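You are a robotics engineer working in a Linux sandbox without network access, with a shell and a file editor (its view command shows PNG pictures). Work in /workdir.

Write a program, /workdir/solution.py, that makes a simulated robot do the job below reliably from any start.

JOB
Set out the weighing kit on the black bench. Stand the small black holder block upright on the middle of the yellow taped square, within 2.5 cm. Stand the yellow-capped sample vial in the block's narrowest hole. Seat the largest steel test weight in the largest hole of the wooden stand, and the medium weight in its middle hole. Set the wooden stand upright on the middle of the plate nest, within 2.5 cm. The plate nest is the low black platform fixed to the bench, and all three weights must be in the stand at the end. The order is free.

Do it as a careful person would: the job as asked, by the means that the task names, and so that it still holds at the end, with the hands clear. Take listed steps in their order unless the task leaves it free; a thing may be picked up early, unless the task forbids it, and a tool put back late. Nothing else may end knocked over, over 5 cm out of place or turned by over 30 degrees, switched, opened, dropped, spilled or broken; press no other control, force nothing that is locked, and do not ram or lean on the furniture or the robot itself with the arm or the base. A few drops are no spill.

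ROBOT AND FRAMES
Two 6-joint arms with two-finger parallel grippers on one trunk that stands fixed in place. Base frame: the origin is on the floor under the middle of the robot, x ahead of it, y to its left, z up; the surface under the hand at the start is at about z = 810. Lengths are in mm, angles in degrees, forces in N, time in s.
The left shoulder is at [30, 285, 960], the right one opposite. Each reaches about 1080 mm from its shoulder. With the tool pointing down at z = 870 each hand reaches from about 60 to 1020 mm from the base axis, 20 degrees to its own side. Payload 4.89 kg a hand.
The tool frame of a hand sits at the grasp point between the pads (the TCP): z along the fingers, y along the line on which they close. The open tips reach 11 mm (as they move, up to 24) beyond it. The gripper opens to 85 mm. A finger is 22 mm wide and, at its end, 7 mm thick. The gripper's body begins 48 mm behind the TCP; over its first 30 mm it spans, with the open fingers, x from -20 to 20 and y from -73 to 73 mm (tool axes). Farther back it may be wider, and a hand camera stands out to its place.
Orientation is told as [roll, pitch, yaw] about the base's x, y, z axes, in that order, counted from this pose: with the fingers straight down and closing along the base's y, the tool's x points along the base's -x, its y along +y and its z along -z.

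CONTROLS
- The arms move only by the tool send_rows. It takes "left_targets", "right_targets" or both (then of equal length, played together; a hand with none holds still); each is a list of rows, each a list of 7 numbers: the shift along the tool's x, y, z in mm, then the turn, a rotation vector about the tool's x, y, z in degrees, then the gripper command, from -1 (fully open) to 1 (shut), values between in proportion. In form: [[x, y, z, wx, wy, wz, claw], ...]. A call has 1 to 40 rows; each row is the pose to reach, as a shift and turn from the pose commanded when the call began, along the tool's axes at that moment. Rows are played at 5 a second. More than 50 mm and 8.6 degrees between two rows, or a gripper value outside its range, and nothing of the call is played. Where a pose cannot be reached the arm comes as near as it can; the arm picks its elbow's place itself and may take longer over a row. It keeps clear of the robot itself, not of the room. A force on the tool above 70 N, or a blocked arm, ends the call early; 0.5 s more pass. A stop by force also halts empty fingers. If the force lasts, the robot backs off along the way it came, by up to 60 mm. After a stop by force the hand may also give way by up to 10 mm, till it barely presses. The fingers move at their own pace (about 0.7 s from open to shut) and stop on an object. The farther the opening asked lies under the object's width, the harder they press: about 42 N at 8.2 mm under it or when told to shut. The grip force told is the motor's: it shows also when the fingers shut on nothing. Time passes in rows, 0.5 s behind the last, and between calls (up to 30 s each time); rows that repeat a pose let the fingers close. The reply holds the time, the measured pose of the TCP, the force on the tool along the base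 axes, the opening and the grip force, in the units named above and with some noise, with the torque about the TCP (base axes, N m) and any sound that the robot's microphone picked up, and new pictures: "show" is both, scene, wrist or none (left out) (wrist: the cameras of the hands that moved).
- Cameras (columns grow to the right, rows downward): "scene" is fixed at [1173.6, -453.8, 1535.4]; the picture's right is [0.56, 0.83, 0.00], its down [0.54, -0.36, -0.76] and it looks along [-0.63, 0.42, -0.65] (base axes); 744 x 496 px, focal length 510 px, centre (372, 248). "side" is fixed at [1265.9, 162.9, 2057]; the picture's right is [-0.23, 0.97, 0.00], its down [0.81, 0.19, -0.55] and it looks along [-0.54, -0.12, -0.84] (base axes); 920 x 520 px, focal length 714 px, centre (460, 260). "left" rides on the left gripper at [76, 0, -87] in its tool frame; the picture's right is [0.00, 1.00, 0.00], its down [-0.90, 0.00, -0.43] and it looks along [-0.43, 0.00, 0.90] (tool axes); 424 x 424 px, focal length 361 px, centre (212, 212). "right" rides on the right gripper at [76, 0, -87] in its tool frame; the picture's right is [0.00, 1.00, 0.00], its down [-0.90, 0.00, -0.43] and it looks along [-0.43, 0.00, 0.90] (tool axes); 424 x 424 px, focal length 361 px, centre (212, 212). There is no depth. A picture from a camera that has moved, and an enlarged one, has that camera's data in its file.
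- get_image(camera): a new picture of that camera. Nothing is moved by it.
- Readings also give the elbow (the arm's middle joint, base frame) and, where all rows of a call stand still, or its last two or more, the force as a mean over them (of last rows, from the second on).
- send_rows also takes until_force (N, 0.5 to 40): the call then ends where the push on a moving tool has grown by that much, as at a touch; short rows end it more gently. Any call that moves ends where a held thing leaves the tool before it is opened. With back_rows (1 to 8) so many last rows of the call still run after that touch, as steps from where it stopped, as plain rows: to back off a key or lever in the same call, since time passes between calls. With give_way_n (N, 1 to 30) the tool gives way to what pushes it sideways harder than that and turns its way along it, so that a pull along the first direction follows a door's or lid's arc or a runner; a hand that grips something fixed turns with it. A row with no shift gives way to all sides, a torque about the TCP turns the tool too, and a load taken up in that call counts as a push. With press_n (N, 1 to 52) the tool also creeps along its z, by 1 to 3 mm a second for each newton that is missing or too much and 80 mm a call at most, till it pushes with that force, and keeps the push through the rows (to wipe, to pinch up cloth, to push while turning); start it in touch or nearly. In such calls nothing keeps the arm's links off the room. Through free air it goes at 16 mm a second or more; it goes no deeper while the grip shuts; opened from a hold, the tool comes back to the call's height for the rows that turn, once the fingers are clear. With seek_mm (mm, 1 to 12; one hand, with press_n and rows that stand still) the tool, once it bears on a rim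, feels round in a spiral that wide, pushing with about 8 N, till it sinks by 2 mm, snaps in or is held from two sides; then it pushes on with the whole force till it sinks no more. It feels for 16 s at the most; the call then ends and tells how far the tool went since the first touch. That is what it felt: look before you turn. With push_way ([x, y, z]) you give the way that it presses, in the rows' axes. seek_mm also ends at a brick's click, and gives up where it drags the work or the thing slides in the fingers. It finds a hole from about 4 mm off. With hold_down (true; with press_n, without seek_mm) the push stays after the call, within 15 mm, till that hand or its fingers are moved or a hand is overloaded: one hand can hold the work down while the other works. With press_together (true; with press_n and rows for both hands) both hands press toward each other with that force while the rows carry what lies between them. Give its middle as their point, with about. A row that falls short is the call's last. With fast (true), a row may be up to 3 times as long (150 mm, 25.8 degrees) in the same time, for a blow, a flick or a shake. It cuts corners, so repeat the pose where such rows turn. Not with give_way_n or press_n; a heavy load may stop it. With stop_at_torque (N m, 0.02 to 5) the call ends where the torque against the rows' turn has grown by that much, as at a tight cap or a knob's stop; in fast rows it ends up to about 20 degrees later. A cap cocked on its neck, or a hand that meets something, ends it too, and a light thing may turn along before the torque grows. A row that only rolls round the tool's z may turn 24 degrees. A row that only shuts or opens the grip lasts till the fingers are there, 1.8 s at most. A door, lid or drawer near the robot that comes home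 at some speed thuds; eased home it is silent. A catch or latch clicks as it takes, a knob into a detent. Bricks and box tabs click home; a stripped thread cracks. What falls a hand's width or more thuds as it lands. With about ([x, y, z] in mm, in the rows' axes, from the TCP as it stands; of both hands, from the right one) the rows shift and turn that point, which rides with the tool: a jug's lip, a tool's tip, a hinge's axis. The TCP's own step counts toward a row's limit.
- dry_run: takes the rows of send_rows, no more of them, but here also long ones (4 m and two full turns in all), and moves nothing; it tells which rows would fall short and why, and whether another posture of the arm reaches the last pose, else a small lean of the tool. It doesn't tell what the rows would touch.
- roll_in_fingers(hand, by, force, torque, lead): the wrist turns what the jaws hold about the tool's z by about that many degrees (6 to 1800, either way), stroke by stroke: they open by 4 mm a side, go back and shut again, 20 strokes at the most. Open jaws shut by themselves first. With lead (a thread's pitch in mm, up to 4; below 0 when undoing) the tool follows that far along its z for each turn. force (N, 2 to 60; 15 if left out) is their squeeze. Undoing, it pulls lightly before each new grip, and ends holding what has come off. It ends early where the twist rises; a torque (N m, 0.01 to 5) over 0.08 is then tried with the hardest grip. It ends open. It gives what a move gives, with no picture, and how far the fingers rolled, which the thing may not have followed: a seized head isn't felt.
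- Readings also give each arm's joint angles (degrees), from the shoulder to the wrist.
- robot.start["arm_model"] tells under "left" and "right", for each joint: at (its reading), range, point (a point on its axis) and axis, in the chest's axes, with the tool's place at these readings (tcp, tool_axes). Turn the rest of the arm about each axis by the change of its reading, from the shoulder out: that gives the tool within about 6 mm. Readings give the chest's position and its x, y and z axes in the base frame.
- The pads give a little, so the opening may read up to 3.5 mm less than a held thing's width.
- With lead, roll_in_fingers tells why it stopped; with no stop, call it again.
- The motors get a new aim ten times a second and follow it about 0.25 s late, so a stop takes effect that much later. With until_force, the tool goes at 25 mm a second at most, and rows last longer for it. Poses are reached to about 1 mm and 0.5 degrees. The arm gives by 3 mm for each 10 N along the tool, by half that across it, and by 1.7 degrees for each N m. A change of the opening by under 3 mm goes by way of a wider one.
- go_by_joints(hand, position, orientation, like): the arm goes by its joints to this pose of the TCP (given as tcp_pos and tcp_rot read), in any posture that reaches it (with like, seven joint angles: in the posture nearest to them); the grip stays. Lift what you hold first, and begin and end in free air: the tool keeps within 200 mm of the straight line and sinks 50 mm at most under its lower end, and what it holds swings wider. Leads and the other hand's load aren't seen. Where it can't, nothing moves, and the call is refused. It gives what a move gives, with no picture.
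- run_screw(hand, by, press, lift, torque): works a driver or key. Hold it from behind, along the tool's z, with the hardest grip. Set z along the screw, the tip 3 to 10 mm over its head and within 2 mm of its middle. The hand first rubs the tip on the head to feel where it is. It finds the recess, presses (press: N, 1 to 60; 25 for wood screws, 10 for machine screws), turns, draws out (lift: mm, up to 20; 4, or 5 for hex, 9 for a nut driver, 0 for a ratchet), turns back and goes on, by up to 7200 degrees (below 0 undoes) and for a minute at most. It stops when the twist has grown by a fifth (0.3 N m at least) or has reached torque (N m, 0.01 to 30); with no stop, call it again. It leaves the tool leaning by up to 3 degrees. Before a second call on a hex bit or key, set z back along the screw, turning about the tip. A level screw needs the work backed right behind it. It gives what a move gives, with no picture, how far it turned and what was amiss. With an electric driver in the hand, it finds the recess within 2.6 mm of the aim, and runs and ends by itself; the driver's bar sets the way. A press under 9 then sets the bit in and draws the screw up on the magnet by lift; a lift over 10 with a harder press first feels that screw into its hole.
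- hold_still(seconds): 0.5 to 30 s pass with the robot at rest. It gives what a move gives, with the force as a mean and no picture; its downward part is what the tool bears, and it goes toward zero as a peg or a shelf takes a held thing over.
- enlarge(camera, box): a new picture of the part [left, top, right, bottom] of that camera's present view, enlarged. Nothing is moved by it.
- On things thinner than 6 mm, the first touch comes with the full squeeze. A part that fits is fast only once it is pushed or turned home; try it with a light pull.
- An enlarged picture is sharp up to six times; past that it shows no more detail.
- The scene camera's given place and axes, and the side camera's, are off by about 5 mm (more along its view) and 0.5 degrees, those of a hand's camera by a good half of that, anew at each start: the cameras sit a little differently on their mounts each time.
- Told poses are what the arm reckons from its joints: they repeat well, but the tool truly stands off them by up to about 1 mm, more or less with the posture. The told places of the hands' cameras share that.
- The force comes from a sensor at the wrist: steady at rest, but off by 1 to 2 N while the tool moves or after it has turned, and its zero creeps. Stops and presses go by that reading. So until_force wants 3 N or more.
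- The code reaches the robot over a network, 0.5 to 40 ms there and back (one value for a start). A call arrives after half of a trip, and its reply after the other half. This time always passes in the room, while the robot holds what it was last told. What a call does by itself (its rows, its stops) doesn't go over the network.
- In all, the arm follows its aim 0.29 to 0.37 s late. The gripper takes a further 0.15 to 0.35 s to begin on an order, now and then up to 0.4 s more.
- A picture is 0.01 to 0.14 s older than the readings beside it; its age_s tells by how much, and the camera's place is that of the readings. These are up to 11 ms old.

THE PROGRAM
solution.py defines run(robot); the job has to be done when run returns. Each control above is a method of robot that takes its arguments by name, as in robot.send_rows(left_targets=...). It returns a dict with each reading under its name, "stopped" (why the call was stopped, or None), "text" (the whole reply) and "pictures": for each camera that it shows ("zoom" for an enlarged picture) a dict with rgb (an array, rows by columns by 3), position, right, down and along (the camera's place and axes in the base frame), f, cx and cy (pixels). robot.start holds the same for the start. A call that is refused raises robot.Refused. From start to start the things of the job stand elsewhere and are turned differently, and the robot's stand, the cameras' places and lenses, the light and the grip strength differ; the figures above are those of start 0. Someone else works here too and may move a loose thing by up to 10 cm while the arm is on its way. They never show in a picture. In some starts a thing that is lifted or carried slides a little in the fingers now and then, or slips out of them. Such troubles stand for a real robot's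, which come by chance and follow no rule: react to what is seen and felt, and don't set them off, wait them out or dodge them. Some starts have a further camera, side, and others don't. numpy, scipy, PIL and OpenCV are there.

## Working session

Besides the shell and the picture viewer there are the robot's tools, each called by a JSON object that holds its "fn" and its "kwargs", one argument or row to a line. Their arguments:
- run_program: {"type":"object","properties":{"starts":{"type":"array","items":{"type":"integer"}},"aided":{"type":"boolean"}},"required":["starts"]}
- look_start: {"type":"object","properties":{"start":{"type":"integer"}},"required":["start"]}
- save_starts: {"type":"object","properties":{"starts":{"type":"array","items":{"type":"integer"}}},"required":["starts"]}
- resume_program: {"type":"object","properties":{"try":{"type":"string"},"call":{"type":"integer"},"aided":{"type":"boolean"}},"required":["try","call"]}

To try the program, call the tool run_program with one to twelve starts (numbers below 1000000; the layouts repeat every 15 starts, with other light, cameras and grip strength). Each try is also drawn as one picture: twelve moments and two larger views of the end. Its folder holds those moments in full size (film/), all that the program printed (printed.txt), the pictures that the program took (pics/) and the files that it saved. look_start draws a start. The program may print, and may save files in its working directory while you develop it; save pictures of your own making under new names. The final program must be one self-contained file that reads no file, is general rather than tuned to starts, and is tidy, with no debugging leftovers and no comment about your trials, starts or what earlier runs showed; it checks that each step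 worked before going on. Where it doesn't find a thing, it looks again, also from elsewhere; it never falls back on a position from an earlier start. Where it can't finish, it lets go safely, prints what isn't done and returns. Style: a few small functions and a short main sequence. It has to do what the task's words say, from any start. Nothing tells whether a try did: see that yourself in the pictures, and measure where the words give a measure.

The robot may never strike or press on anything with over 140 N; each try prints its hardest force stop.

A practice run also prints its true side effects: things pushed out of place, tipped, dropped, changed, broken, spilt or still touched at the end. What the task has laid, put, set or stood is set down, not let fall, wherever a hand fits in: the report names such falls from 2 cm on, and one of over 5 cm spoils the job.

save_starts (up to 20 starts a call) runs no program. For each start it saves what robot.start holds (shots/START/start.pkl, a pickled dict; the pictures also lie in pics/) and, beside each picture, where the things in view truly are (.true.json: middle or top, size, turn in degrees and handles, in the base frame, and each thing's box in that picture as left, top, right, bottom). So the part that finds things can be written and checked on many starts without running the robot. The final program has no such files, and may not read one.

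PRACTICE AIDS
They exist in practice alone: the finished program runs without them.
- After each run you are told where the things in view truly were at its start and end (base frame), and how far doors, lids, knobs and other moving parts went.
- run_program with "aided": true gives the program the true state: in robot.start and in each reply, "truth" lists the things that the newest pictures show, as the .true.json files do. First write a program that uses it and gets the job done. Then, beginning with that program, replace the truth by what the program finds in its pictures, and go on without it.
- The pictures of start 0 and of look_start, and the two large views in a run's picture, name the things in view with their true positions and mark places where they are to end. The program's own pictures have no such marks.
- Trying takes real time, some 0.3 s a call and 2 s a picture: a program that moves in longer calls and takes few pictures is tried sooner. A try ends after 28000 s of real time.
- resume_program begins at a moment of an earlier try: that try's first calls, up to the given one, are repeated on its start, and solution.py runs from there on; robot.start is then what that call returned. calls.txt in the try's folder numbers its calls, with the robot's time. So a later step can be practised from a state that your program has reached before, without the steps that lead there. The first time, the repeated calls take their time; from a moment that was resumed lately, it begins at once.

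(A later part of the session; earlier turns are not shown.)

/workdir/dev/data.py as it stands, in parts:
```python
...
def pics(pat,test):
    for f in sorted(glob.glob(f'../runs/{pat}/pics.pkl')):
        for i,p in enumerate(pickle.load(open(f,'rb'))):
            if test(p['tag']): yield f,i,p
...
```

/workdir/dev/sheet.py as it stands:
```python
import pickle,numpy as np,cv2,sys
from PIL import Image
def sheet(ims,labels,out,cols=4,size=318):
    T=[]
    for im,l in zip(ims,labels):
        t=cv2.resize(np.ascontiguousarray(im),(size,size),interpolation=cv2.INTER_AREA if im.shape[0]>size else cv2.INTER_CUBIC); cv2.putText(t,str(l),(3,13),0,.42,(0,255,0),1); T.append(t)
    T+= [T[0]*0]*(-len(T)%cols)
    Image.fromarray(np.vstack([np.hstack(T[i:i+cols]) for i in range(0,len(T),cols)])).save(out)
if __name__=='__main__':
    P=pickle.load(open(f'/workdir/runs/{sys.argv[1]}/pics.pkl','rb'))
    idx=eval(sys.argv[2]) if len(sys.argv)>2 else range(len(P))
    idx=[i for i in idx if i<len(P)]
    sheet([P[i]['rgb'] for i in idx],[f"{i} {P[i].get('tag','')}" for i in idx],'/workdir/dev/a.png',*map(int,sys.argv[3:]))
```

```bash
        tips = thing.hold + UP * 11 * abs(np.sin(np.radians(tilt)))
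        cost = 2 * abs(skew) + abs(tilt) * (3 if thing.round else 1) + 30 * (tilt < 0)
        yield cost, np.r_[tips + turn(yaw + skew, tilt) @ UP * tip_reach(width), yaw + skew, tilt], width


def cheapest(options, complaint):
    cost, *choice = min(options, key=lambda option: option[0], default=[np.inf])
    if cost == np.inf:
        raise Trouble(complaint)
    return choice


class Job:
    def __init__(self, robot):
        self.robot, self.arms = robot, [Arm(robot, "left"), Arm(robot, "right")]
        self.arms[0].other, self.arms[1].other = self.arms[::-1]
        self.arm = self.arms[0]  # the one at work; the other is parked
        self.places, self.views = {}, {}  # where, and in which view, each thing was seen last

    def boxes(self, handled=None, floor=40):
        """What to keep clear of, apart from the handled thing and its contents. The floor covers low labware."""
        x, y = self.places[SQUARE][:2]
        boxes = [(0, 0, 3000, 3000, BENCH + floor, 0), (0, 0, 45, 45, 2500, 0), *np.add(EQUIPMENT, [x, y, 0, 0, BENCH, 0])]
        return boxes + [thing.box(pose) for thing, pose in self.places.items()
                        if thing not in (SQUARE, handled) and not (handled and thing.base is handled and self.seated(thing))]

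    def goal(self, thing):
        return attached(self.places[thing.base], np.r_[thing.seat, 0, 0])

    def seated(self, thing):
        return apart(self.places[thing], self.goal(thing)) < thing.within

    def go(self, arm, pose, held=None):
        if arm is not self.arm:
            self.park()
        self.arm = arm
        arm.travel(pose, self.boxes(held))

    def park(self):
        if apart(self.arm.pose, self.arm.rest) > 20:
            self.arm.travel(self.arm.rest, self.boxes())

    def get_bearings(self):
        """Draws the arms back, finds the taped square and checks the hand cameras on it."""
        for arm in self.arms:
            y, z = arm.pose[1:3]
            if not arm.follow(steps([arm.pose, np.r_[430, y, z + 20, 0, 0], np.r_[400, y, 1200, 0, 0], arm.rest])):
                raise Trouble(f"the {arm.side} arm could not draw back")
        for camera in sorted(self.robot.start["pictures"], key=lambda name: name != "scene"):
            view = View(self.robot.get_image(camera=camera)["pictures"][camera])
            (score, pose), = view.search(SQUARE, np.array([600, 0, BENCH, 0, 0]), 550, 1)
            if score > 0.4:
                self.places[SQUARE] = pose
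                self.arms = [arm for arm in self.arms if self.calibrate(arm)]
                return
        raise Trouble("no camera shows the taped square")

    def calibrate(self, arm):
        views, poses, point = [], [], self.places[SQUARE][:3] + 110 * UP
        for yaw in (-90, 0, 90):
            if arm.room(np.r_[point, yaw, 0][None], self.boxes())[0] > 5:
                self.go(arm, np.r_[point, yaw, 0])
                view = arm.view()
                score, pose = view.measure(SQUARE, self.places[SQUARE], 50)
                if score > 0.3:
                    views.append(view)
                    poses.append(pose)
        if len(views) < 2:
            return False
        arm.mount_error = mount_error(views, poses)
        return self.spot(SQUARE, arm.view(), point)

    def look_over(self, point, distance, held=None):
        """Brings a hand camera over a point; a hand that holds something keeps it upright."""
        options = []
        for arm in [self.arm] if held else self.arms:
            tilts = [arm.pose[4]] if held else (10, 0, -15, 30, 45)
            poses = np.array([viewing(point, distance, yaw, tilt) for yaw in range(-180, 180, 15) for tilt in tilts])
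            options += [(12 * abs(pose[4] - 10) + apart(pose, arm.pose) / 3 + abs(pose[3] - arm.pose[3]) + 100 * (arm is not self.arm), arm, pose)
                        for pose in poses[arm.room(poses, self.boxes(held)) > 15]]
        if options:
            self.go(*cheapest(options, ""), held)
        return bool(options)

    def level(self, thing, pose):
        """The height of what a thing at this place would rest on."""
        if thing.base in self.places and apart(pose[:2], self.goal(thing)[:2]) < thing.within:
            return self.goal(thing)[2]
        ball = np.array([[[*pose[:2], 0, 0]]])
        return max([BENCH] + [self.places[under][2] + under.size[2] for under in (NEST, STAND, BLOCK)
                              if under in self.places and under.size[0] > thing.size[0] and box_gap(ball, [under.box(self.places[under])]) < -2])

    def examine(self, close, thing, guess):
        """The best match and pose of a thing near a guess in a close-up, at the height that its place calls for."""
        score, pose = close.measure(thing, guess, 14)
        level = self.level(thing, pose) + (thing.size[0] / 2 if pose[4] else 0)
        return (score, pose) if abs(level - pose[2]) < 1 else close.measure(thing, raised(pose, level - pose[2]), 24)

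    def spot(self, thing, view, around):
        """Looks for a thing from where the hand is: at its last place, then at the likeliest ones in the view."""
        def guesses():
            if thing in self.places:
                yield self.places[thing]
            radius = 0.65 * apart(view.position, around)
            for lying in range(1 + (thing.round and thing in self.places)):
                pose = np.r_[around[:2], BENCH + lying * thing.size[0] / 2, 0, 90 * lying]
                yield from (pose for score, pose in view.search(thing, pose, radius, 5 if thing.round else 2) if score > 0.42)

        for guess in guesses():
            if view.shows(thing, guess):
                close = self.arm.close_up(view, thing, guess)
                score, pose = self.examine(close, thing, guess)
                rivals = {LARGE, MEDIUM, SMALL, OTHER_VIAL} - {thing} if thing.base is STAND else ()
                sure = 0.4 if pose[2] > BENCH + 1 and not pose[4] else 0.55
                if score > sure and all(self.examine(close, rival, pose)[0] < score for rival in rivals):
                    self.places[thing], self.views[thing] = pose, view
                    return True
        return False

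    def find(self, *things, held=None):
        """Finds the things: from here, from above their last places, then by going over the bench twice."""
        square, wanted = self.places[SQUARE], list(things)
        view = self.arm.view()
        for thing in things:
            place = self.places.get(thing)
            if place is not None and (view.shows(thing, place) and self.spot(thing, view, place)
                                      or self.look_over(place, 300, held) and self.spot(thing, view := self.arm.view(), place)):
                wanted.remove(thing)
        for distance, xs, ys in ((420, (-190, 40, 260, 470), (220, 0, -220)), (330, (-240, -70, 140, 360, 560), (-330, -110, 110, 330))):
            for point in (square[:3] + [x, y, 0] for i, x in enumerate(xs) for y in ys[::(-1) ** i]):
                if wanted and self.look_over(point, distance, held):
                    view = self.arm.view()
                    wanted = [thing for thing in wanted if not self.spot(thing, view, point)]
        if wanted:
            raise Trouble("not found: " + ", ".join(thing.name for thing in wanted))

    def in_place(self, thing):
        """Looks afresh whether a thing is where it belongs."""
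        if thing.base.base or thing.base not in self.places:
            self.find(thing.base)
        self.places.setdefault(thing, self.goal(thing))
        self.find(thing)
        return self.seated(thing)

    def tightness(self, arm, pose, width, thing, view):
        """A cost for how little room the open hand has at a pose; inf where it doesn't fit."""
        room = arm.room(np.array([pose, hovering(pose), raised(pose, LIFT + thing.depth)]), self.boxes(thing, 0), width + 22).min()
        if room < 0:
            return np.inf
        balls = hand_balls(pose[None], width + 22)[0]
        clutter = sample(view.busy, view.project(np.c_[balls[:, :2], np.full(len(balls), BENCH + 18)]))
        return 15 * clutter @ (balls[:, 2] - balls[:, 3] < BENCH + 52) - 2 * min(room, 20)

    def releases(self, thing, grasp):
        """The hand's poses that put a thing, so held, into its place."""
        goal = self.goal(thing)
        turns = range(0, 360, 180 if STAND in (thing, thing.base) else 15)
        return [attached(goal + [0, 0, 0, yaw - grasp[3], 0], grasp) for yaw in turns]

    def plan(self, thing):
        """The arm, grasp and width that suit both taking the thing and putting it down."""
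        place, ease = self.places[thing], {}
        options = []
        for arm, (cost, grasp, width) in itertools.product(self.arms, grasps(thing, place)):
            pose = attached(place, grasp)
            cost += self.tightness(arm, pose, width, thing, self.views[thing]) + 0.2 * abs(pose[3]) + 0.03 * apart(pose, arm.rest)
            if cost < np.inf and not place[4] and (arm, grasp[4]) not in ease:
                ease[arm, grasp[4]] = min(self.tightness(arm, end, width, thing, self.views[thing.base]) for end in self.releases(thing, grasp))
            options.append((cost + ease.get((arm, grasp[4]), 0), arm, grasp, width))
        return cheapest(options, f"no room to take the {thing.name}")

    def approach(self, thing):
        """Hovers over a thing until it is seen twice at the same place."""
        for _ in range(5):
            before = self.places[thing]
            arm, grasp, width = self.plan(thing)
            self.go(arm, hover := hovering(attached(before, grasp)))
            self.find(thing)
            if thing.round and not before[4] and not self.places[thing][4]:
                self.places[thing][3] = before[3]
            if apart(arm.pose, hover) < 3 and np.allclose(turn(*before[3:]), turn(*self.places[thing][3:]), atol=0.1) and apart(before, self.places[thing]) < 5:
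                return arm, grasp, width
        raise Trouble(f"the {thing.name} does not keep its place")

    def aim(self, thing, grasp, width):
        """Carries a thing to its base, looks at a loose base until it is seen at rest, and returns the pose to put it down."""
        arm, base, steady = self.arm, thing.base, not thing.base.base
        for _ in range(5):
            options = [(self.tightness(arm, pose, width, thing, self.views[base]) + 0.3 * abs(pose[3] - arm.pose[3]), pose)
                       for pose in self.releases(thing, grasp)]
            pose, = cheapest(options, f"no room to put down the {thing.name}")
            if steady:
                return pose
            before = self.places[base]
            self.go(arm, viewing(raised(before, base.size[2]), 215, *pose[3:]), thing)
            self.find(base, held=thing)
            steady = apart(before, self.places[base]) < 5
        raise Trouble(f"the {base.name} does not keep its place")

    def lower(self, thing, pose, width, depth):
        """Lowers the held thing until it bears; on the rim of a hole it feels its way in."""
        arm = self.arm
        self.go(arm, raised(pose, LIFT + depth), thing)
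        if arm.line(raised(pose, depth + 6), 5, until_force=5):
            arm.line(raised(pose, -5), 1.5, until_force=4)
        if depth and arm.holds(width) and arm.pose[2] - pose[2] > 0.6 * depth:
            arm.follow(np.array([arm.pose] * 3), press_n=4, seek_mm=3, push_way=(-UP @ tool_axes(pose)).tolist())
            if arm.holds(width) and arm.pose[2] - pose[2] > 0.8 * depth:
                raise Trouble(f"the {thing.name} did not go into its hole")

    def put_back(self, thing, home, grasp, width):
        """Stands the held thing upright where it was taken."""
        self.lower(thing, attached(home, grasp), width, 0)

    def transfer(self, thing):
        """Takes a thing to its place; a thing that lies on its side is only stood up."""
        arm, grasp, width = self.approach(thing)
        place = self.places[thing]
        pose, home = attached(place, grasp), np.r_[thing.box(place)[:2], self.level(thing, place), place[3], 0]
        contents = [other for other in self.places if other.base is thing and self.seated(other)]
        try:
            arm.grip(width + (34 if thing is BLOCK else 22))
            if not (arm.line(hovering(pose), 5) and arm.line(pose, 5, until_force=6)):
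                raise Trouble(f"the fingers met something beside the {thing.name}")
            arm.grip(width - 9)
            if not (arm.holds(width) and arm.line(raised(pose, LIFT), 8) and arm.holds(width)):
                raise Trouble(f"the {thing.name} is not in the fingers")
            arm.load = load_balls(thing, grasp)
            try:
                if place[4]:
                    self.put_back(thing, home, grasp, width)
                else:
                    self.lower(thing, self.aim(thing, grasp, width), width, thing.depth)
            except Trouble:
                if arm.holds(width):
                    arm.line(raised(arm.pose, LIFT), 8)
                    self.put_back(thing, home, grasp, width)
                raise
            finally:
                foot = arm.pose[:3] - turn(arm.pose[3] - grasp[3]) @ grasp[:3]
                self.places[thing] = np.r_[foot[:2], self.level(thing, foot), arm.pose[3] - grasp[3], 0]
                self.places.update({other: self.goal(other) for other in contents})
        finally:
            arm.let_go(width)

    def set_out(self, thing):
        """Puts a thing in its place unless it is there; returns whether it was there to begin with."""
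        for attempt in range(4):
            try:
                if self.in_place(thing):
                    return attempt == 0
                self.transfer(thing)
            except Trouble as trouble:
                print(trouble)
        return False


def load_balls(thing, grasp):
    """Balls in the tool's frame that cover a held thing's foot, even if it slides down in the fingers."""
    length, width, _ = np.maximum(0, np.divide(thing.size, 2) - 8)
    points = np.array([(x, y, -11) for x in np.linspace(-length, length, 4) for y in (-width, width)])
    return [(*point, 14) for point in (points - grasp[:3]) @ tool_axes(grasp)]


def run(robot):
    job = Job(robot)
    try:
        job.get_bearings()
        job.find(VIAL, LARGE, MEDIUM, STAND, NEST, BLOCK)
        for _ in range(4):
            left = [thing.name for thing in KIT if not job.set_out(thing)]
            if not left:
                break
        job.park()
        print("Not done: " + ", ".join(left) if left else "The weighing kit is set out.")
    except Trouble as trouble:
        print("Not done:", trouble)
E
cat > wrap.py <<'E'


# ======== development logging
import pickle, traceback
np.set_printoptions(precision=1, suppress=True, linewidth=200)
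NAMES = {'largest weight': 'hundred gram test weight', 'medium weight': 'fifty gram test weight', 'small weight': 'twenty gram test weight', 'wooden stand': 'test weight stand',
         'holder block': 'vial holder block', 'sample vial': 'sample vial', 'taped square': 'yellow taped square', 'plate nest': 'plate nest'}
class Spy:
    def __init__(s, robot): s.r, s.T, s.pics, s.n, s.t = robot, {}, [], 0, 0; s.see(robot.start)
    def see(s, r):
        s.t = r.get('time_s', s.t)
        for t in r.get('truth') or []:
            if t['name'] == 'sample vial' and t['foot_top_z'] == [813, 859] and t['yaw'] in (-71, -102, -104): continue
            s.T[t['name']] = t
    def true(s, thing):
        t = s.T.get(NAMES.get(thing.name))
        return np.r_[t.get('centre', t.get('top'))[:2], t.get('foot_top_z', [810])[0], t['yaw'], t.get('tilt', 0)] if t else ''
    def __getattr__(s, name):
        a = getattr(s.r, name)
        if name in ('start', 'Refused'): return a
        def call(**k):
            r = a(**k); s.n += 1; s.see(r)
            if r.get('stopped'): say('   stop:', r['stopped'][:100])
            if 'thud' in r.get('text', ''): say('   THUD')
            return r
        return call
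def say(*a): print(f'[{SPY.n} {SPY.t:.0f}s]', *a)
def after(cls, name, report):
    f = getattr(cls, name)
    def g(self, *a, **k):
        r = f(self, *a, **k); report(self, r, *a, **k); return r
    setattr(cls, name, g)
def keep(arm, v, *a):
    SPY.pics.append(dict(v.picture, tag=a[1].name if a else 'full', guess=a[2].copy() if a else None, err=arm.mount_error, cast=v.cast, opening=float(arm.read('opening')), T=dict(SPY.T), pose=arm.pose, arm=arm.side, n=SPY.n))
after(Arm, 'view', keep); after(Arm, 'close_up', keep)
after(Job, 'examine', lambda j, r, c, t, g: say(f'     pic {len(SPY.pics)-1} {t.name} {r[0]:.2f}', r[1]))
after(Job, 'spot', lambda j, r, t, *a: say('  spot', t.name, j.places[t] if r else 'NO', 'true', SPY.true(t)) if r or t in j.places else 0)
after(Job, 'plan', lambda j, r, t: say('PLAN', t.name, r[0].side, attached(j.places[t], r[1]), r[1]))
after(Job, 'calibrate', lambda j, r, a: say('CAL', a.side, r, a.mount_error))
after(Job, 'lower', lambda j, r, t, p, *a: say('LOWERED', t.name, 'off', (j.arm.pose - p)[:3], 'open', j.arm.read('opening'), j.arm.read('grasp_force'), 'F', j.arm.read('wrist_force'), 'true', SPY.true(t)))
after(Arm, 'grip', lambda a, r, o: say('  grip', o, a.read('opening'), a.pose) if o < 85 else 0)
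_run = run
def run(robot):
    global SPY
    SPY = Spy(robot)
    try: _run(SPY)
    except Exception: print('CRASH', traceback.format_exc())
    finally:
        pickle.dump(SPY.pics, open('pics.pkl', 'wb')); print(' ' * 3000, end='')
E
cat > build.sh <<'E'
cd /workdir/dev; cat main.py wrap.py $1 > ../solution.py; python3 -c "import sys; sys.path.insert(0,'..'); import solution"
E
sh build.sh
```

```text
(no output)
```

{"fn": "run_program", "kwargs": {
  "starts": [0],
  "aided": true
}}

```text
start 0: the program ran to its end; ended at 2890 s after 2023 calls; force stops 0; side effects: none; picture: runs/007_start0/film.png
truly, at the start (base frame, mm): vial holder block middle [918.0, -108.0, 836.0], turned 175.0 degrees; yellow taped square top [492.0, -60.0, 810.0], turned -90.0 degrees; sample vial middle [503.0, -148.0, 833.0], turned -125.0 degrees; holder block narrow hole top [929.0, -123.0, 835.0], turned 175.0 degrees; hundred gram test weight middle [427.0, -66.0, 829.0], turned 64.0 degrees; 100 gram hole of the stand top [244.0, 50.0, 816.0], turned -90.0 degrees; fifty gram test weight middle [266.0, 254.0, 825.0], turned -52.0 degrees; 50 gram hole of the stand top [244.0, 15.0, 816.0], turned -90.0 degrees; test weight stand middle [244.0, 18.0, 818.0], turned -90.0 degrees; plate nest top [734.0, 104.0, 839.0], turned -90.0 degrees; sample vial middle [400.0, 270.0, 836.0], turned -71.0 degrees; sample vial middle [400.0, 310.0, 836.0], turned -102.0 degrees; vial rack middle [370.0, 260.0, 824.0], turned -90.0 degrees; microplate lid middle [357.0, 90.0, 823.0], turned -90.0 degrees; microplate middle [357.0, 90.0, 817.0], turned -90.0 degrees; sample vial middle [340.0, 310.0, 836.0], turned -104.0 degrees
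truly, at the end (base frame, mm): vial holder block middle [919.0, -115.0, 836.0], turned 177.0 degrees; yellow taped square top [492.0, -60.0, 810.0], turned -90.0 degrees; sample vial middle [510.0, -145.0, 833.0], turned -130.0 degrees; holder block narrow hole top [931.0, -129.0, 835.0], turned 177.0 degrees; hundred gram test weight middle [430.0, -53.0, 829.0], turned 61.0 degrees; 100 gram hole of the stand top [253.0, 55.0, 816.0], turned -90.0 degrees; fifty gram test weight middle [281.0, 359.0, 819.0], turned -16.0 degrees; 50 gram hole of the stand top [253.0, 20.0, 816.0], turned -90.0 degrees; test weight stand middle [253.0, 23.0, 818.0], turned -90.0 degrees; plate nest top [734.0, 104.0, 839.0], turned -90.0 degrees
truly, parts that move: front clamp jaw slides from -1 (shut) to 3 (open) mm: -1.1 at the start, -1.1 to -1.1 on the way, -1.1 at the end; rear clamp jaw slides from -1 (shut) to 3 (open) mm: -1.1 at the start, -1.1 to -1.1 on the way, -1.1 at the end; emergency stop slides from 0 (shut) to 6 (open) mm: 0 at the start, 0 to 0 on the way, 0 at the end
```

```bash
cd /workdir; cut -c1-170 runs/007_start0/printed.txt | head -130 | grep -v "other vial\|small weight 0"; grep -v "^\[" runs/007_start0/printed.txt | cut -c1-100| sort | uniq -c; du -sh runs/007_start0
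```

```text
[11 21s]      pic 4 taped square 0.58 [492.6 -56.9 810.  270.    0. ]
[11 21s]   spot taped square [492.6 -56.9 810.  270.    0. ] true [492. -60. 810. -90.   0.]
[11 21s] CAL left True [ 0.7 -0.2 -3.8 -0.1 -0.1 -0. ]
[20 38s]      pic 9 taped square 0.99 [492.1 -59.  810.  180.    0. ]
[20 38s]   spot taped square [492.1 -59.  810.  180.    0. ] true [492. -60. 810. -90.   0.]
[20 38s] CAL right True [-1.2  0.3 -3.5 -0.   0.  -0. ]
[24 42s]      pic 12 largest weight 0.40 [263.3 252.9 810.    0.    0. ]
[25 42s]      pic 13 largest weight 0.33 [337.2 312.1 810.    0.    0. ]
[26 42s]      pic 14 largest weight 0.15 [398.3 248.6 810.    0.    0. ]
[27 42s]      pic 15 medium weight 0.88 [265.5 254.9 810.   -0.    0. ]
[27 42s]      pic 15 largest weight 0.37 [263.3 252.7 810.   -0.    0. ]
[27 42s]   spot medium weight [265.5 254.9 810.   -0.    0. ] true [266. 254. 810. -52.   0.]
[28 42s]      pic 16 plate nest 0.23 [368.7 240.  810.  316.6   0. ]
[29 42s]      pic 17 plate nest 0.22 [368.7 239.9 810.  136.1   0. ]
[30 42s]      pic 18 holder block 0.31 [344.8 239.3 810.  176.8   0. ]
[31 42s]      pic 19 holder block 0.32 [344.7 220.7 810.  176.8   0. ]
[34 48s]      pic 21 sample vial 0.96 [ 501.7 -147.7  810.     0.     0. ]
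[34 48s]   spot sample vial [ 501.7 -147.7  810.     0.     0. ] true [ 503. -148.  810. -125.    0.]
[35 48s]      pic 22 largest weight 0.30 [ 499.4 -150.7  810.    -0.     0. ]
[36 48s]      pic 23 wooden stand 0.74 [243.6  18.4 810.  270.1   0. ]
[36 48s]   spot wooden stand [243.6  18.4 810.  270.1   0. ] true [244.  18. 810. -90.   0.]
[37 48s]      pic 24 holder block 0.39 [344.8 205.8 810.  176.2   0. ]
[38 48s]      pic 25 holder block 0.35 [343.3 196.8 810.  275.8   0. ]
[41 52s]      pic 27 largest weight 0.86 [426.2 -66.6 810.    0.    0. ]
[41 52s]      pic 27 medium weight 0.51 [430.9 -56.7 810.    0.    0. ]
[41 52s]   spot largest weight [426.2 -66.6 810.    0.    0. ] true [427. -66. 810.  64.   0.]
[48 63s]      pic 31 plate nest 0.77 [734.8 102.8 810.   88.8   0. ]
[48 63s]   spot plate nest [734.8 102.8 810.   88.8   0. ] true [734. 104. 810. -90.   0.]
[49 63s]      pic 32 holder block 0.34 [401.5 238.5 810.   93.5   0. ]
[50 63s]      pic 33 holder block 0.39 [392.5 213.1 810.  264.5   0. ]
[56 77s]      pic 36 holder block 0.94 [ 917.7 -106.5  810.   175.1    0. ]
[56 77s]   spot holder block [ 917.7 -106.5  810.   175.1    0. ] true [ 918. -108.  810.  175.    0.]
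[60 82s]      pic 39 wooden stand 0.82 [244.2  18.7 810.  270.1   0. ]
[60 82s]   spot wooden stand [244.2  18.7 810.  270.1   0. ] true [244.  18. 810. -90.   0.]
[64 84s]      pic 42 largest weight 0.73 [427.9 -64.9 810.    0.    0. ]
[64 84s]      pic 42 medium weight 0.51 [427.6 -66.5 810.    0.    0. ]
[64 84s]   spot largest weight [427.9 -64.9 810.    0.    0. ] true [427. -66. 810.  64.   0.]
[64 84s] PLAN largest weight right [427.9 -64.9 847.4   0.    0. ] [ 0.   0.  37.4  0.   0. ]
[68 94s]      pic 44 largest weight 0.81 [426.7 -65.4 810.    0.    0. ]
[68 94s]      pic 44 medium weight 0.51 [433.8 -65.8 810.    0.    0. ]
[68 94s]   spot largest weight [426.7 -65.4 810.    0.    0. ] true [427. -66. 810.  64.   0.]
[69 96s]   grip 44 44.4 [428.4 -65.8 906.7  -0.1  -0.1]
[72 103s]   grip 13 22.0 [426.6 -65.2 846.8   0.4  -0.1]
[77 115s]    stop: stopped in row 7 (right hand): the force on the tool changed by as much as was asked; the commanded 
[77 115s] LOWERED largest weight off [ 0.4  0.2 -0.6] open 21.6 41.6 F [-0.7 -0.7  0.6] true [428. -65. 810.  60.   0.]
[78 117s]   grip 38 37.6 [427.1 -65.2 846.8  -0.1   0.1]
no room to put down the largest weight
[84 123s]      pic 47 wooden stand 0.85 [243.8  19.2 810.  269.9   0. ]
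[84 123s]   spot wooden stand [243.8  19.2 810.  269.9   0. ] true [244.  18. 810. -90.   0.]
[86 123s]      pic 49 largest weight 0.93 [427.3 -64.2 810.   -0.1   0. ]
[86 123s]      pic 49 medium weight 0.47 [438.8 -69.  810.   -0.1   0. ]
[86 123s]   spot largest weight [427.3 -64.2 810.   -0.1   0. ] true [428. -65. 810.  60.   0.]
[86 123s] PLAN largest weight right [427.3 -64.2 847.4 -45.1   0. ] [  0.    0.   37.4 315.    0. ]
[89 126s]      pic 51 largest weight 0.72 [427.6 -64.3 810.   -0.1   0. ]
[89 126s]      pic 51 medium weight 0.48 [429.7 -69.5 810.   -0.1   0. ]
[89 126s]   spot largest weight [427.6 -64.3 810.   -0.1   0. ] true [428. -65. 810.  60.   0.]
[90 129s]   grip 44 44.0 [426.9 -64.6 906.9 -45.3   0.1]
[93 135s]   grip 13 21.6 [427.  -65.  847.5 -44.8   0.1]
[98 147s]    stop: stopped in row 5 (right hand): the force on the tool changed by as much as was asked; the commanded 
[98 147s] LOWERED largest weight off [0.1 0.5 2.6] open 21.6 41.0 F [ 0.  -0.3 -0.3] true [428. -65. 810.  58.   0.]
[99 148s]   grip 38 37.6 [427.7 -63.8 850.  -44.8   0.1]
no room to put down the largest weight
[105 155s]      pic 54 wooden stand 0.88 [244.4  19.2 810.  269.9   0. ]
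[105 155s]   spot wooden stand [244.4  19.2 810.  269.9   0. ] true [244.  18. 810. -90.   0.]
[107 155s]      pic 56 largest weight 0.95 [ 428.9  -63.7  810.  -359.8    0. ]
[107 155s]      pic 56 medium weight 0.45 [ 440.2  -69.4  810.  -359.8    0. ]
[107 155s]   spot largest weight [ 428.9  -63.7  810.  -359.8    0. ] true [428. -65. 810.  58.   0.]
[107 155s] PLAN largest weight right [428.9 -63.7 847.4 -59.8   0. ] [  0.    0.   37.4 300.    0. ]
[110 159s]      pic 58 largest weight 0.35 [ 425.4  -63.   810.  -359.8    0. ]
[111 159s]      pic 59 largest weight 0.18 [ 506.1 -156.8  810.    -0.     0. ]
[112 159s]      pic 60 largest weight 0.16 [ 490.9 -134.3  810.    -0.     0. ]
[113 159s]      pic 61 largest weight 0.71 [427.9 -63.4 810.    0.    0. ]
[113 159s]      pic 61 medium weight 0.45 [428.8 -69.  810.    0.    0. ]
[113 159s]   spot largest weight [427.9 -63.4 810.    0.    0. ] true [428. -65. 810.  58.   0.]
[114 162s]   grip 44 44.0 [428.6 -64.3 906.4 -59.9   0.2]
[117 168s]   grip 13 22.0 [428.5 -62.8 847.2 -59.9  -0.2]
[122 181s]    stop: stopped in row 7 (right hand): the force on the tool changed by as much as was asked; the commanded 
[122 181s] LOWERED largest weight off [-0.3  0.1 -0.2] open 22.0 41.3 F [ 0.  -0.2  0.7] true [428. -65. 810.  58.   1.]
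[123 182s]   grip 38 37.6 [427.6 -63.3 847.2 -59.9   0. ]
no room to put down the largest weight
[129 188s]      pic 64 wooden stand 0.89 [244.5  19.3 810.  269.9   0. ]
[129 188s]   spot wooden stand [244.5  19.3 810.  269.9   0. ] true [244.  18. 810. -90.   0.]
[133 191s]      pic 67 largest weight 0.80 [ 428.7  -63.9  810.  -359.9    0. ]
[133 191s]      pic 67 medium weight 0.58 [ 429.4  -65.2  810.  -359.9    0. ]
[133 191s]   spot largest weight [ 428.7  -63.9  810.  -359.9    0. ] true [428. -65. 810.  58.   0.]
[133 191s] PLAN largest weight right [428.7 -63.9 847.4   0.1   0. ] [ 0.   0.  37.4  0.   0. ]
[136 194s]      pic 69 largest weight 0.86 [ 427.7  -64.1  810.  -359.9    0. ]
[136 194s]      pic 69 medium weight 0.49 [ 434.8  -64.5  810.  -359.9    0. ]
[136 194s]   spot largest weight [ 427.7  -64.1  810.  -359.9    0. ] true [428. -65. 810.  58.   0.]
[137 197s]   grip 44 44.4 [428.4 -64.1 907.2   0.2  -0.3]
[140 203s]   grip 13 21.6 [428.1 -63.9 848.1   0.2  -0.2]
[141 206s]    stop: stopped in row 10 (right hand): the held thing left the tool; the commanded pose is now the measured
[142 207s]   grip 38 38.0 [426.9 -64.6 919.1   0.2  -0.2]
the largest weight is not in the fingers
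[148 214s]      pic 72 wooden stand 0.85 [243.7  19.2 810.  269.9   0. ]
[148 214s]   spot wooden stand [243.7  19.2 810.  269.9   0. ] true [244.  18. 810. -90.   0.]
[152 217s]      pic 75 medium weight 0.85 [266.3 255.2 810.   -0.    0. ]
[152 217s]      pic 75 largest weight 0.37 [266.8 257.5 810.   -0.    0. ]
[152 217s]   spot medium weight [266.3 255.2 810.   -0.    0. ] true [266. 254. 810. -52.   0.]
[152 217s] PLAN medium weight left [266.3 255.2 846.5  -0.    0. ] [ 0.   0.  36.5  0.   0. ]
[156 228s]      pic 77 medium weight 0.89 [265.9 254.3 810.   -0.    0. ]
[156 228s]      pic 77 largest weight 0.32 [262.9 251.7 810.   -0.    0. ]
[156 228s]   spot medium weight [265.9 254.3 810.   -0.    0. ] true [266. 254. 810. -52.   0.]
[157 230s]   grip 40 40.4 [266.4 255.5 906.4   0.    0.1]
[160 235s]   grip 9 9.2 [266.4 254.3 846.7   0.   -0.2]
[161 237s]   grip 34 34.0 [266.4 254.3 846.7   0.   -0.2]
      1                                                                                                     
      1 Not done: largest weight, medium weight, wooden stand, holder block, sample vial
     15 no room to put down the holder block
     13 no room to put down the largest weight
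      4 no room to put down the medium weight
     16 no room to put down the sample vial
     15 no room to put down the wooden stand
      5 no room to take the medium weight
      1 the holder block is not in the fingers
      1 the largest weight is not in the fingers
      2 the left arm was stopped on its way
      2 the medium weight does not keep its place
      3 the medium weight is not in the fingers
      1 the wooden stand is not in the fingers
712M	runs/007_start0
```

```bash
cd /workdir/dev; grep "gripped\|down" ../runs/005_start0/printed.txt | cut -c1-120; cat > t.py <<'E'
import pickle,numpy as np
from sheet import sheet
np.set_printoptions(precision=2,suppress=True,linewidth=170)
P=pickle.load(open('../runs/007_start0/pics.pkl','rb'))
for i in (0,1,2,3,4,8,9,57,58,59,60,61): print(i,P[i]['pose'],np.array(P[i]['position']),np.array(P[i]['along']),P[i].get('age_s'))
pickle.dump(P[:260],open('../runs/007_start0/pics.pkl','wb'))
idx=[3,4,58,61,77,78,79,80,81,82]
sheet([P[i]['rgb'] for i in idx],idx,'a.png',5,340)
E
python3 t.py; rm -rf ../runs/007_start0/pics; cut -c1-170 ../runs/007_start0/printed.txt | grep -v "other vial\|small weight 0" | sed -n '/^\[161 /,/^\[260 /p' | head -70
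```

```text
  big gripped t 74.3 rel [-0.2  0.2 18.1] tilt 0 foot 810.0 open 22.0 41.4 F [-0.2  1.1  0.4]
  big down t 81.5 rel [-0.2  0.1 17.4] tilt 0 foot 826.0 open 22.0 41.3 F [0.2 0.7 1.5]
  med gripped t 121.9 rel [-25.5 -94.9  21.3] tilt 0 foot 810.0 open 0.0 28.0 F [0.2 0.  0.2]
  stand gripped t 143.2 rel [ 9.8 -0.3 17. ] tilt 0 foot 810.0 open 42.0 41.9 F [ 0.5  0.5 -0.2]
  stand down t 152.8 rel [ 9. -1. 17.] tilt 0 foot 839.0 open 42.0 41.5 F [-0.2  0.3  0.4]
  block gripped t 170.7 rel [ 2.7 -1.  15.4] tilt 0 foot 810.0 open 51.2 41.4 F [-0.6 -0.2  0.1]
  block down t 179.4 rel [ 1.9 -0.8 15.3] tilt 0 foot 810.0 open 51.2 41.6 F [-0.1 -0.2 -0.2]
  vial gripped t 220.7 rel [ 0.5  0.2 30.2] tilt 1 foot 810.0 open 14.8 42.0 F [-1.1 -0.4  0.4]
  vial down t 231.4 rel [ 0.4  0.1 30.3] tilt 1 foot 835.0 open 14.8 41.8 F [1.6 0.5 0.1]
0 [496.7 -42.7 919.9 -89.9  -0.1] [ 496.3   33.5 1006.6] [ 0.01 -0.43 -0.9 ] 0.032
1 [496.7 -42.7 920.   -0.1   0.1] [ 420.8  -42.8 1007. ] [ 0.43 -0.   -0.9 ] 0.032
2 [495.9 -42.4 920.1  90.   -0.1] [ 496.3 -119.2 1006.8] [ 0.    0.43 -0.9 ] 0.022
3 [495.9 -42.4 920.1  90.   -0.1] [ 496.2 -119.2 1006.8] [ 0.    0.43 -0.9 ] 0.04
4 [495.9 -42.4 920.1  90.   -0.1] [ 496.2 -119.2 1006.8] [ 0.    0.43 -0.9 ] 0.02
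8 [492.9 -56.8 920.5  89.9   0. ] [ 492.5 -132.  1006.8] [ 0.    0.43 -0.9 ] 0.019
9 [492.9 -56.8 920.5  89.9   0. ] [ 492.5 -132.  1006.8] [ 0.    0.43 -0.9 ] 0.032
57 [428.7 -64.3 906.3 -59.9   0.2] [390.8   2.4 993. ] [ 0.21 -0.37 -0.9 ] 0.047
58 [428.7 -64.3 906.3 -59.9   0.2] [390.7   2.4 993. ] [ 0.21 -0.37 -0.9 ] 0.036
59 [428.7 -64.3 906.3 -59.9   0.2] [390.6   2.4 993. ] [ 0.21 -0.37 -0.9 ] 0.018
60 [428.7 -64.3 906.3 -59.9   0.2] [390.6   2.4 993. ] [ 0.21 -0.37 -0.9 ] 0.034
61 [428.7 -64.3 906.3 -59.9   0.2] [390.6   2.4 993. ] [ 0.21 -0.37 -0.9 ] 0.037
[161 237s]   grip 34 34.0 [266.4 254.3 846.7   0.   -0.2]
the medium weight is not in the fingers
[167 244s]      pic 80 wooden stand 0.87 [244.8  18.8 810.  270.    0. ]
[167 244s]   spot wooden stand [244.8  18.8 810.  270.    0. ] true [244.  18. 810. -90.   0.]
[171 247s]      pic 83 medium weight 0.12 [267.  245.1 810.   -0.    0. ]
[172 247s]      pic 84 medium weight 0.84 [272.9 326.6 810.   -0.    0. ]
[172 247s]      pic 84 largest weight 0.38 [274.6 325.9 810.   -0.    0. ]
[172 247s]   spot medium weight [272.9 326.6 810.   -0.    0. ] true [272. 326. 810. -50.   0.]
[172 247s] PLAN medium weight left [272.9 326.6 846.5  -0.    0. ] [ 0.   0.  36.5  0.   0. ]
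[175 250s]      pic 86 medium weight 0.94 [272.2 326.2 810.   -0.    0. ]
[175 250s]      pic 86 largest weight 0.38 [268.6 323.6 810.   -0.    0. ]
[175 250s]   spot medium weight [272.2 326.2 810.   -0.    0. ] true [272. 326. 810. -50.   0.]
[176 252s]   grip 40 39.6 [273.  326.4 906.1  -0.1  -0.1]
[179 258s]   grip 9 18.0 [271.9 326.3 846.5  -0.1  -0.1]
[180 260s]    stop: stopped in row 8 (left hand): the held thing left the tool; the commanded pose is now the measured o
[181 262s]   grip 34 33.6 [271.7 325.4 894.7  -0.1  -0.3]
the medium weight is not in the fingers
[187 269s]      pic 89 wooden stand 0.87 [244.7  19.  810.  270.    0. ]
[187 269s]   spot wooden stand [244.7  19.  810.  270.    0. ] true [244.  18. 810. -90.   0.]
[191 272s]      pic 92 medium weight 0.84 [273.8 335.8 810.   -0.    0. ]
[191 272s]      pic 92 largest weight 0.40 [274.1 333.6 810.   -0.    0. ]
[191 272s]   spot medium weight [273.8 335.8 810.   -0.    0. ] true [273. 335. 810. -62.   0.]
[191 272s] PLAN medium weight left [273.8 335.8 846.5  -0.    0. ] [ 0.   0.  36.5  0.   0. ]
[194 276s]      pic 94 medium weight 0.92 [273.  335.5 810.   -0.    0. ]
[194 276s]      pic 94 largest weight 0.33 [269.8 332.8 810.   -0.    0. ]
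[194 276s]   spot medium weight [273.  335.5 810.   -0.    0. ] true [273. 335. 810. -62.   0.]
[195 278s]   grip 40 40.0 [274.4 336.2 906.1   0.1  -0.1]
[198 284s]   grip 9 18.0 [273.2 335.2 847.    0.1  -0.1]
[203 296s]    stop: stopped in row 7 (left hand): the force on the tool changed by as much as was asked; the commanded p
[203 296s] LOWERED medium weight off [0.2 0.1 0.4] open 18.0 33.8 F [-0.7 -0.1 -0.7] true [273. 335. 810. -62.   0.]
[204 297s]   grip 34 34.4 [273.1 335.6 846.9   0.1   0.2]
no room to put down the medium weight
[210 305s]      pic 97 wooden stand 0.86 [244.8  18.9 810.  270.    0. ]
[210 305s]   spot wooden stand [244.8  18.9 810.  270.    0. ] true [244.  18. 810. -90.   0.]
[214 308s]      pic 100 medium weight 0.90 [273.8 335.4 810.    0.1   0. ]
[214 308s]      pic 100 largest weight 0.39 [273.1 333.  810.    0.1   0. ]
[214 308s]   spot medium weight [273.8 335.4 810.    0.1   0. ] true [273. 335. 810. -62.   0.]
[214 308s] PLAN medium weight left [273.8 335.4 846.5   0.1   0. ] [ 0.   0.  36.5  0.   0. ]
[217 311s]      pic 102 medium weight 0.91 [272.7 335.5 810.    0.1   0. ]
[217 311s]      pic 102 largest weight 0.35 [270.1 333.1 810.    0.1   0. ]
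[217 311s]   spot medium weight [272.7 335.5 810.    0.1   0. ] true [273. 335. 810. -62.   0.]
[218 314s]   grip 40 40.4 [274.1 336.6 907.5  -0.2   0. ]
[221 320s]   grip 9 18.0 [273.  335.6 845.8   0.1  -0.2]
[226 332s]    stop: stopped in row 7 (left hand): the force on the tool changed by as much as was asked; the commanded p
[226 332s] LOWERED medium weight off [ 0.7 -0.1 -0.8] open 18.0 30.7 F [-0.3  0.   0.2] true [273. 335. 810. -62.   0.]
[227 334s]   grip 34 34.4 [273.4 335.4 845.7   0.1   0.2]
no room to put down the medium weight
[233 341s]      pic 105 wooden stand 0.86 [244.7  18.9 810.  270.    0. ]
[233 341s]   spot wooden stand [244.7  18.9 810.  270.    0. ] true [244.  18. 810. -90.   0.]
[235 341s]      pic 107 medium weight 0.17 [243.1 -14.3 826.  -90.    0. ]
[235 341s]      pic 107 largest weight 0.16 [250.9   1.7 826.  -90.    0. ]
[235 341s]   spot small weight [245.  -15.4 816.  -90.    0. ] true [244. -16. 816. -90.   0.]
[237 341s]      pic 109 wooden stand 0.87 [244.7  18.9 810.  270.    0. ]
[237 341s]   spot wooden stand [244.7  18.9 810.  270.    0. ] true [244.  18. 810. -90.   0.]
[237 341s] PLAN wooden stand left [244.7  28.9 835.3  90.    0. ] [-10.    0.   25.3 180.    0. ]
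[240 347s]      pic 111 wooden stand 0.73 [244.9  18.4 810.  270.    0. ]
[240 347s]   spot wooden stand [244.9  18.4 810.  270.    0. ] true [244.  18. 810. -90.   0.]
[241 348s]   grip 64 64.0 [244.4  29.1 895.4  89.9   0. ]
[244 354s]   grip 33 42.0 [244.7  28.  834.8  89.9   0. ]
[249 367s]    stop: stopped in row 7 (left hand): the force on the tool changed by as much as was asked; the commanded p
[249 367s] LOWERED wooden stand off [-0.2  0.4 -0.1] open 42.0 35.1 F [0.3 0.3 0.1] true [245.  19. 810. -91.   0.]
[250 368s]   grip 58 58.4 [244.7  28.8 835.2  89.9   0. ]
no room to put down the wooden stand
[254 372s]      pic 113 wooden stand 0.72 [245.4  19.2 810.  269.5   0. ]
[254 372s]   spot wooden stand [245.4  19.2 810.  269.5   0. ] true [245.  19. 810. -91.   0.]
[254 372s] PLAN wooden stand left [245.5  29.2 835.3  89.5   0. ] [-10.    0.   25.3 180.    0. ]
[257 373s]      pic 115 wooden stand 0.73 [245.4  19.3 810.  269.5   0. ]
[257 373s]   spot wooden stand [245.4  19.3 810.  269.5   0. ] true [245.  19. 810. -91.   0.]
[258 375s]   grip 64 64.4 [245.1  29.4 894.9  89.4   0. ]
[261 381s]   grip 33 42.0 [245.6  29.1 835.3  89.4   0.1]
```

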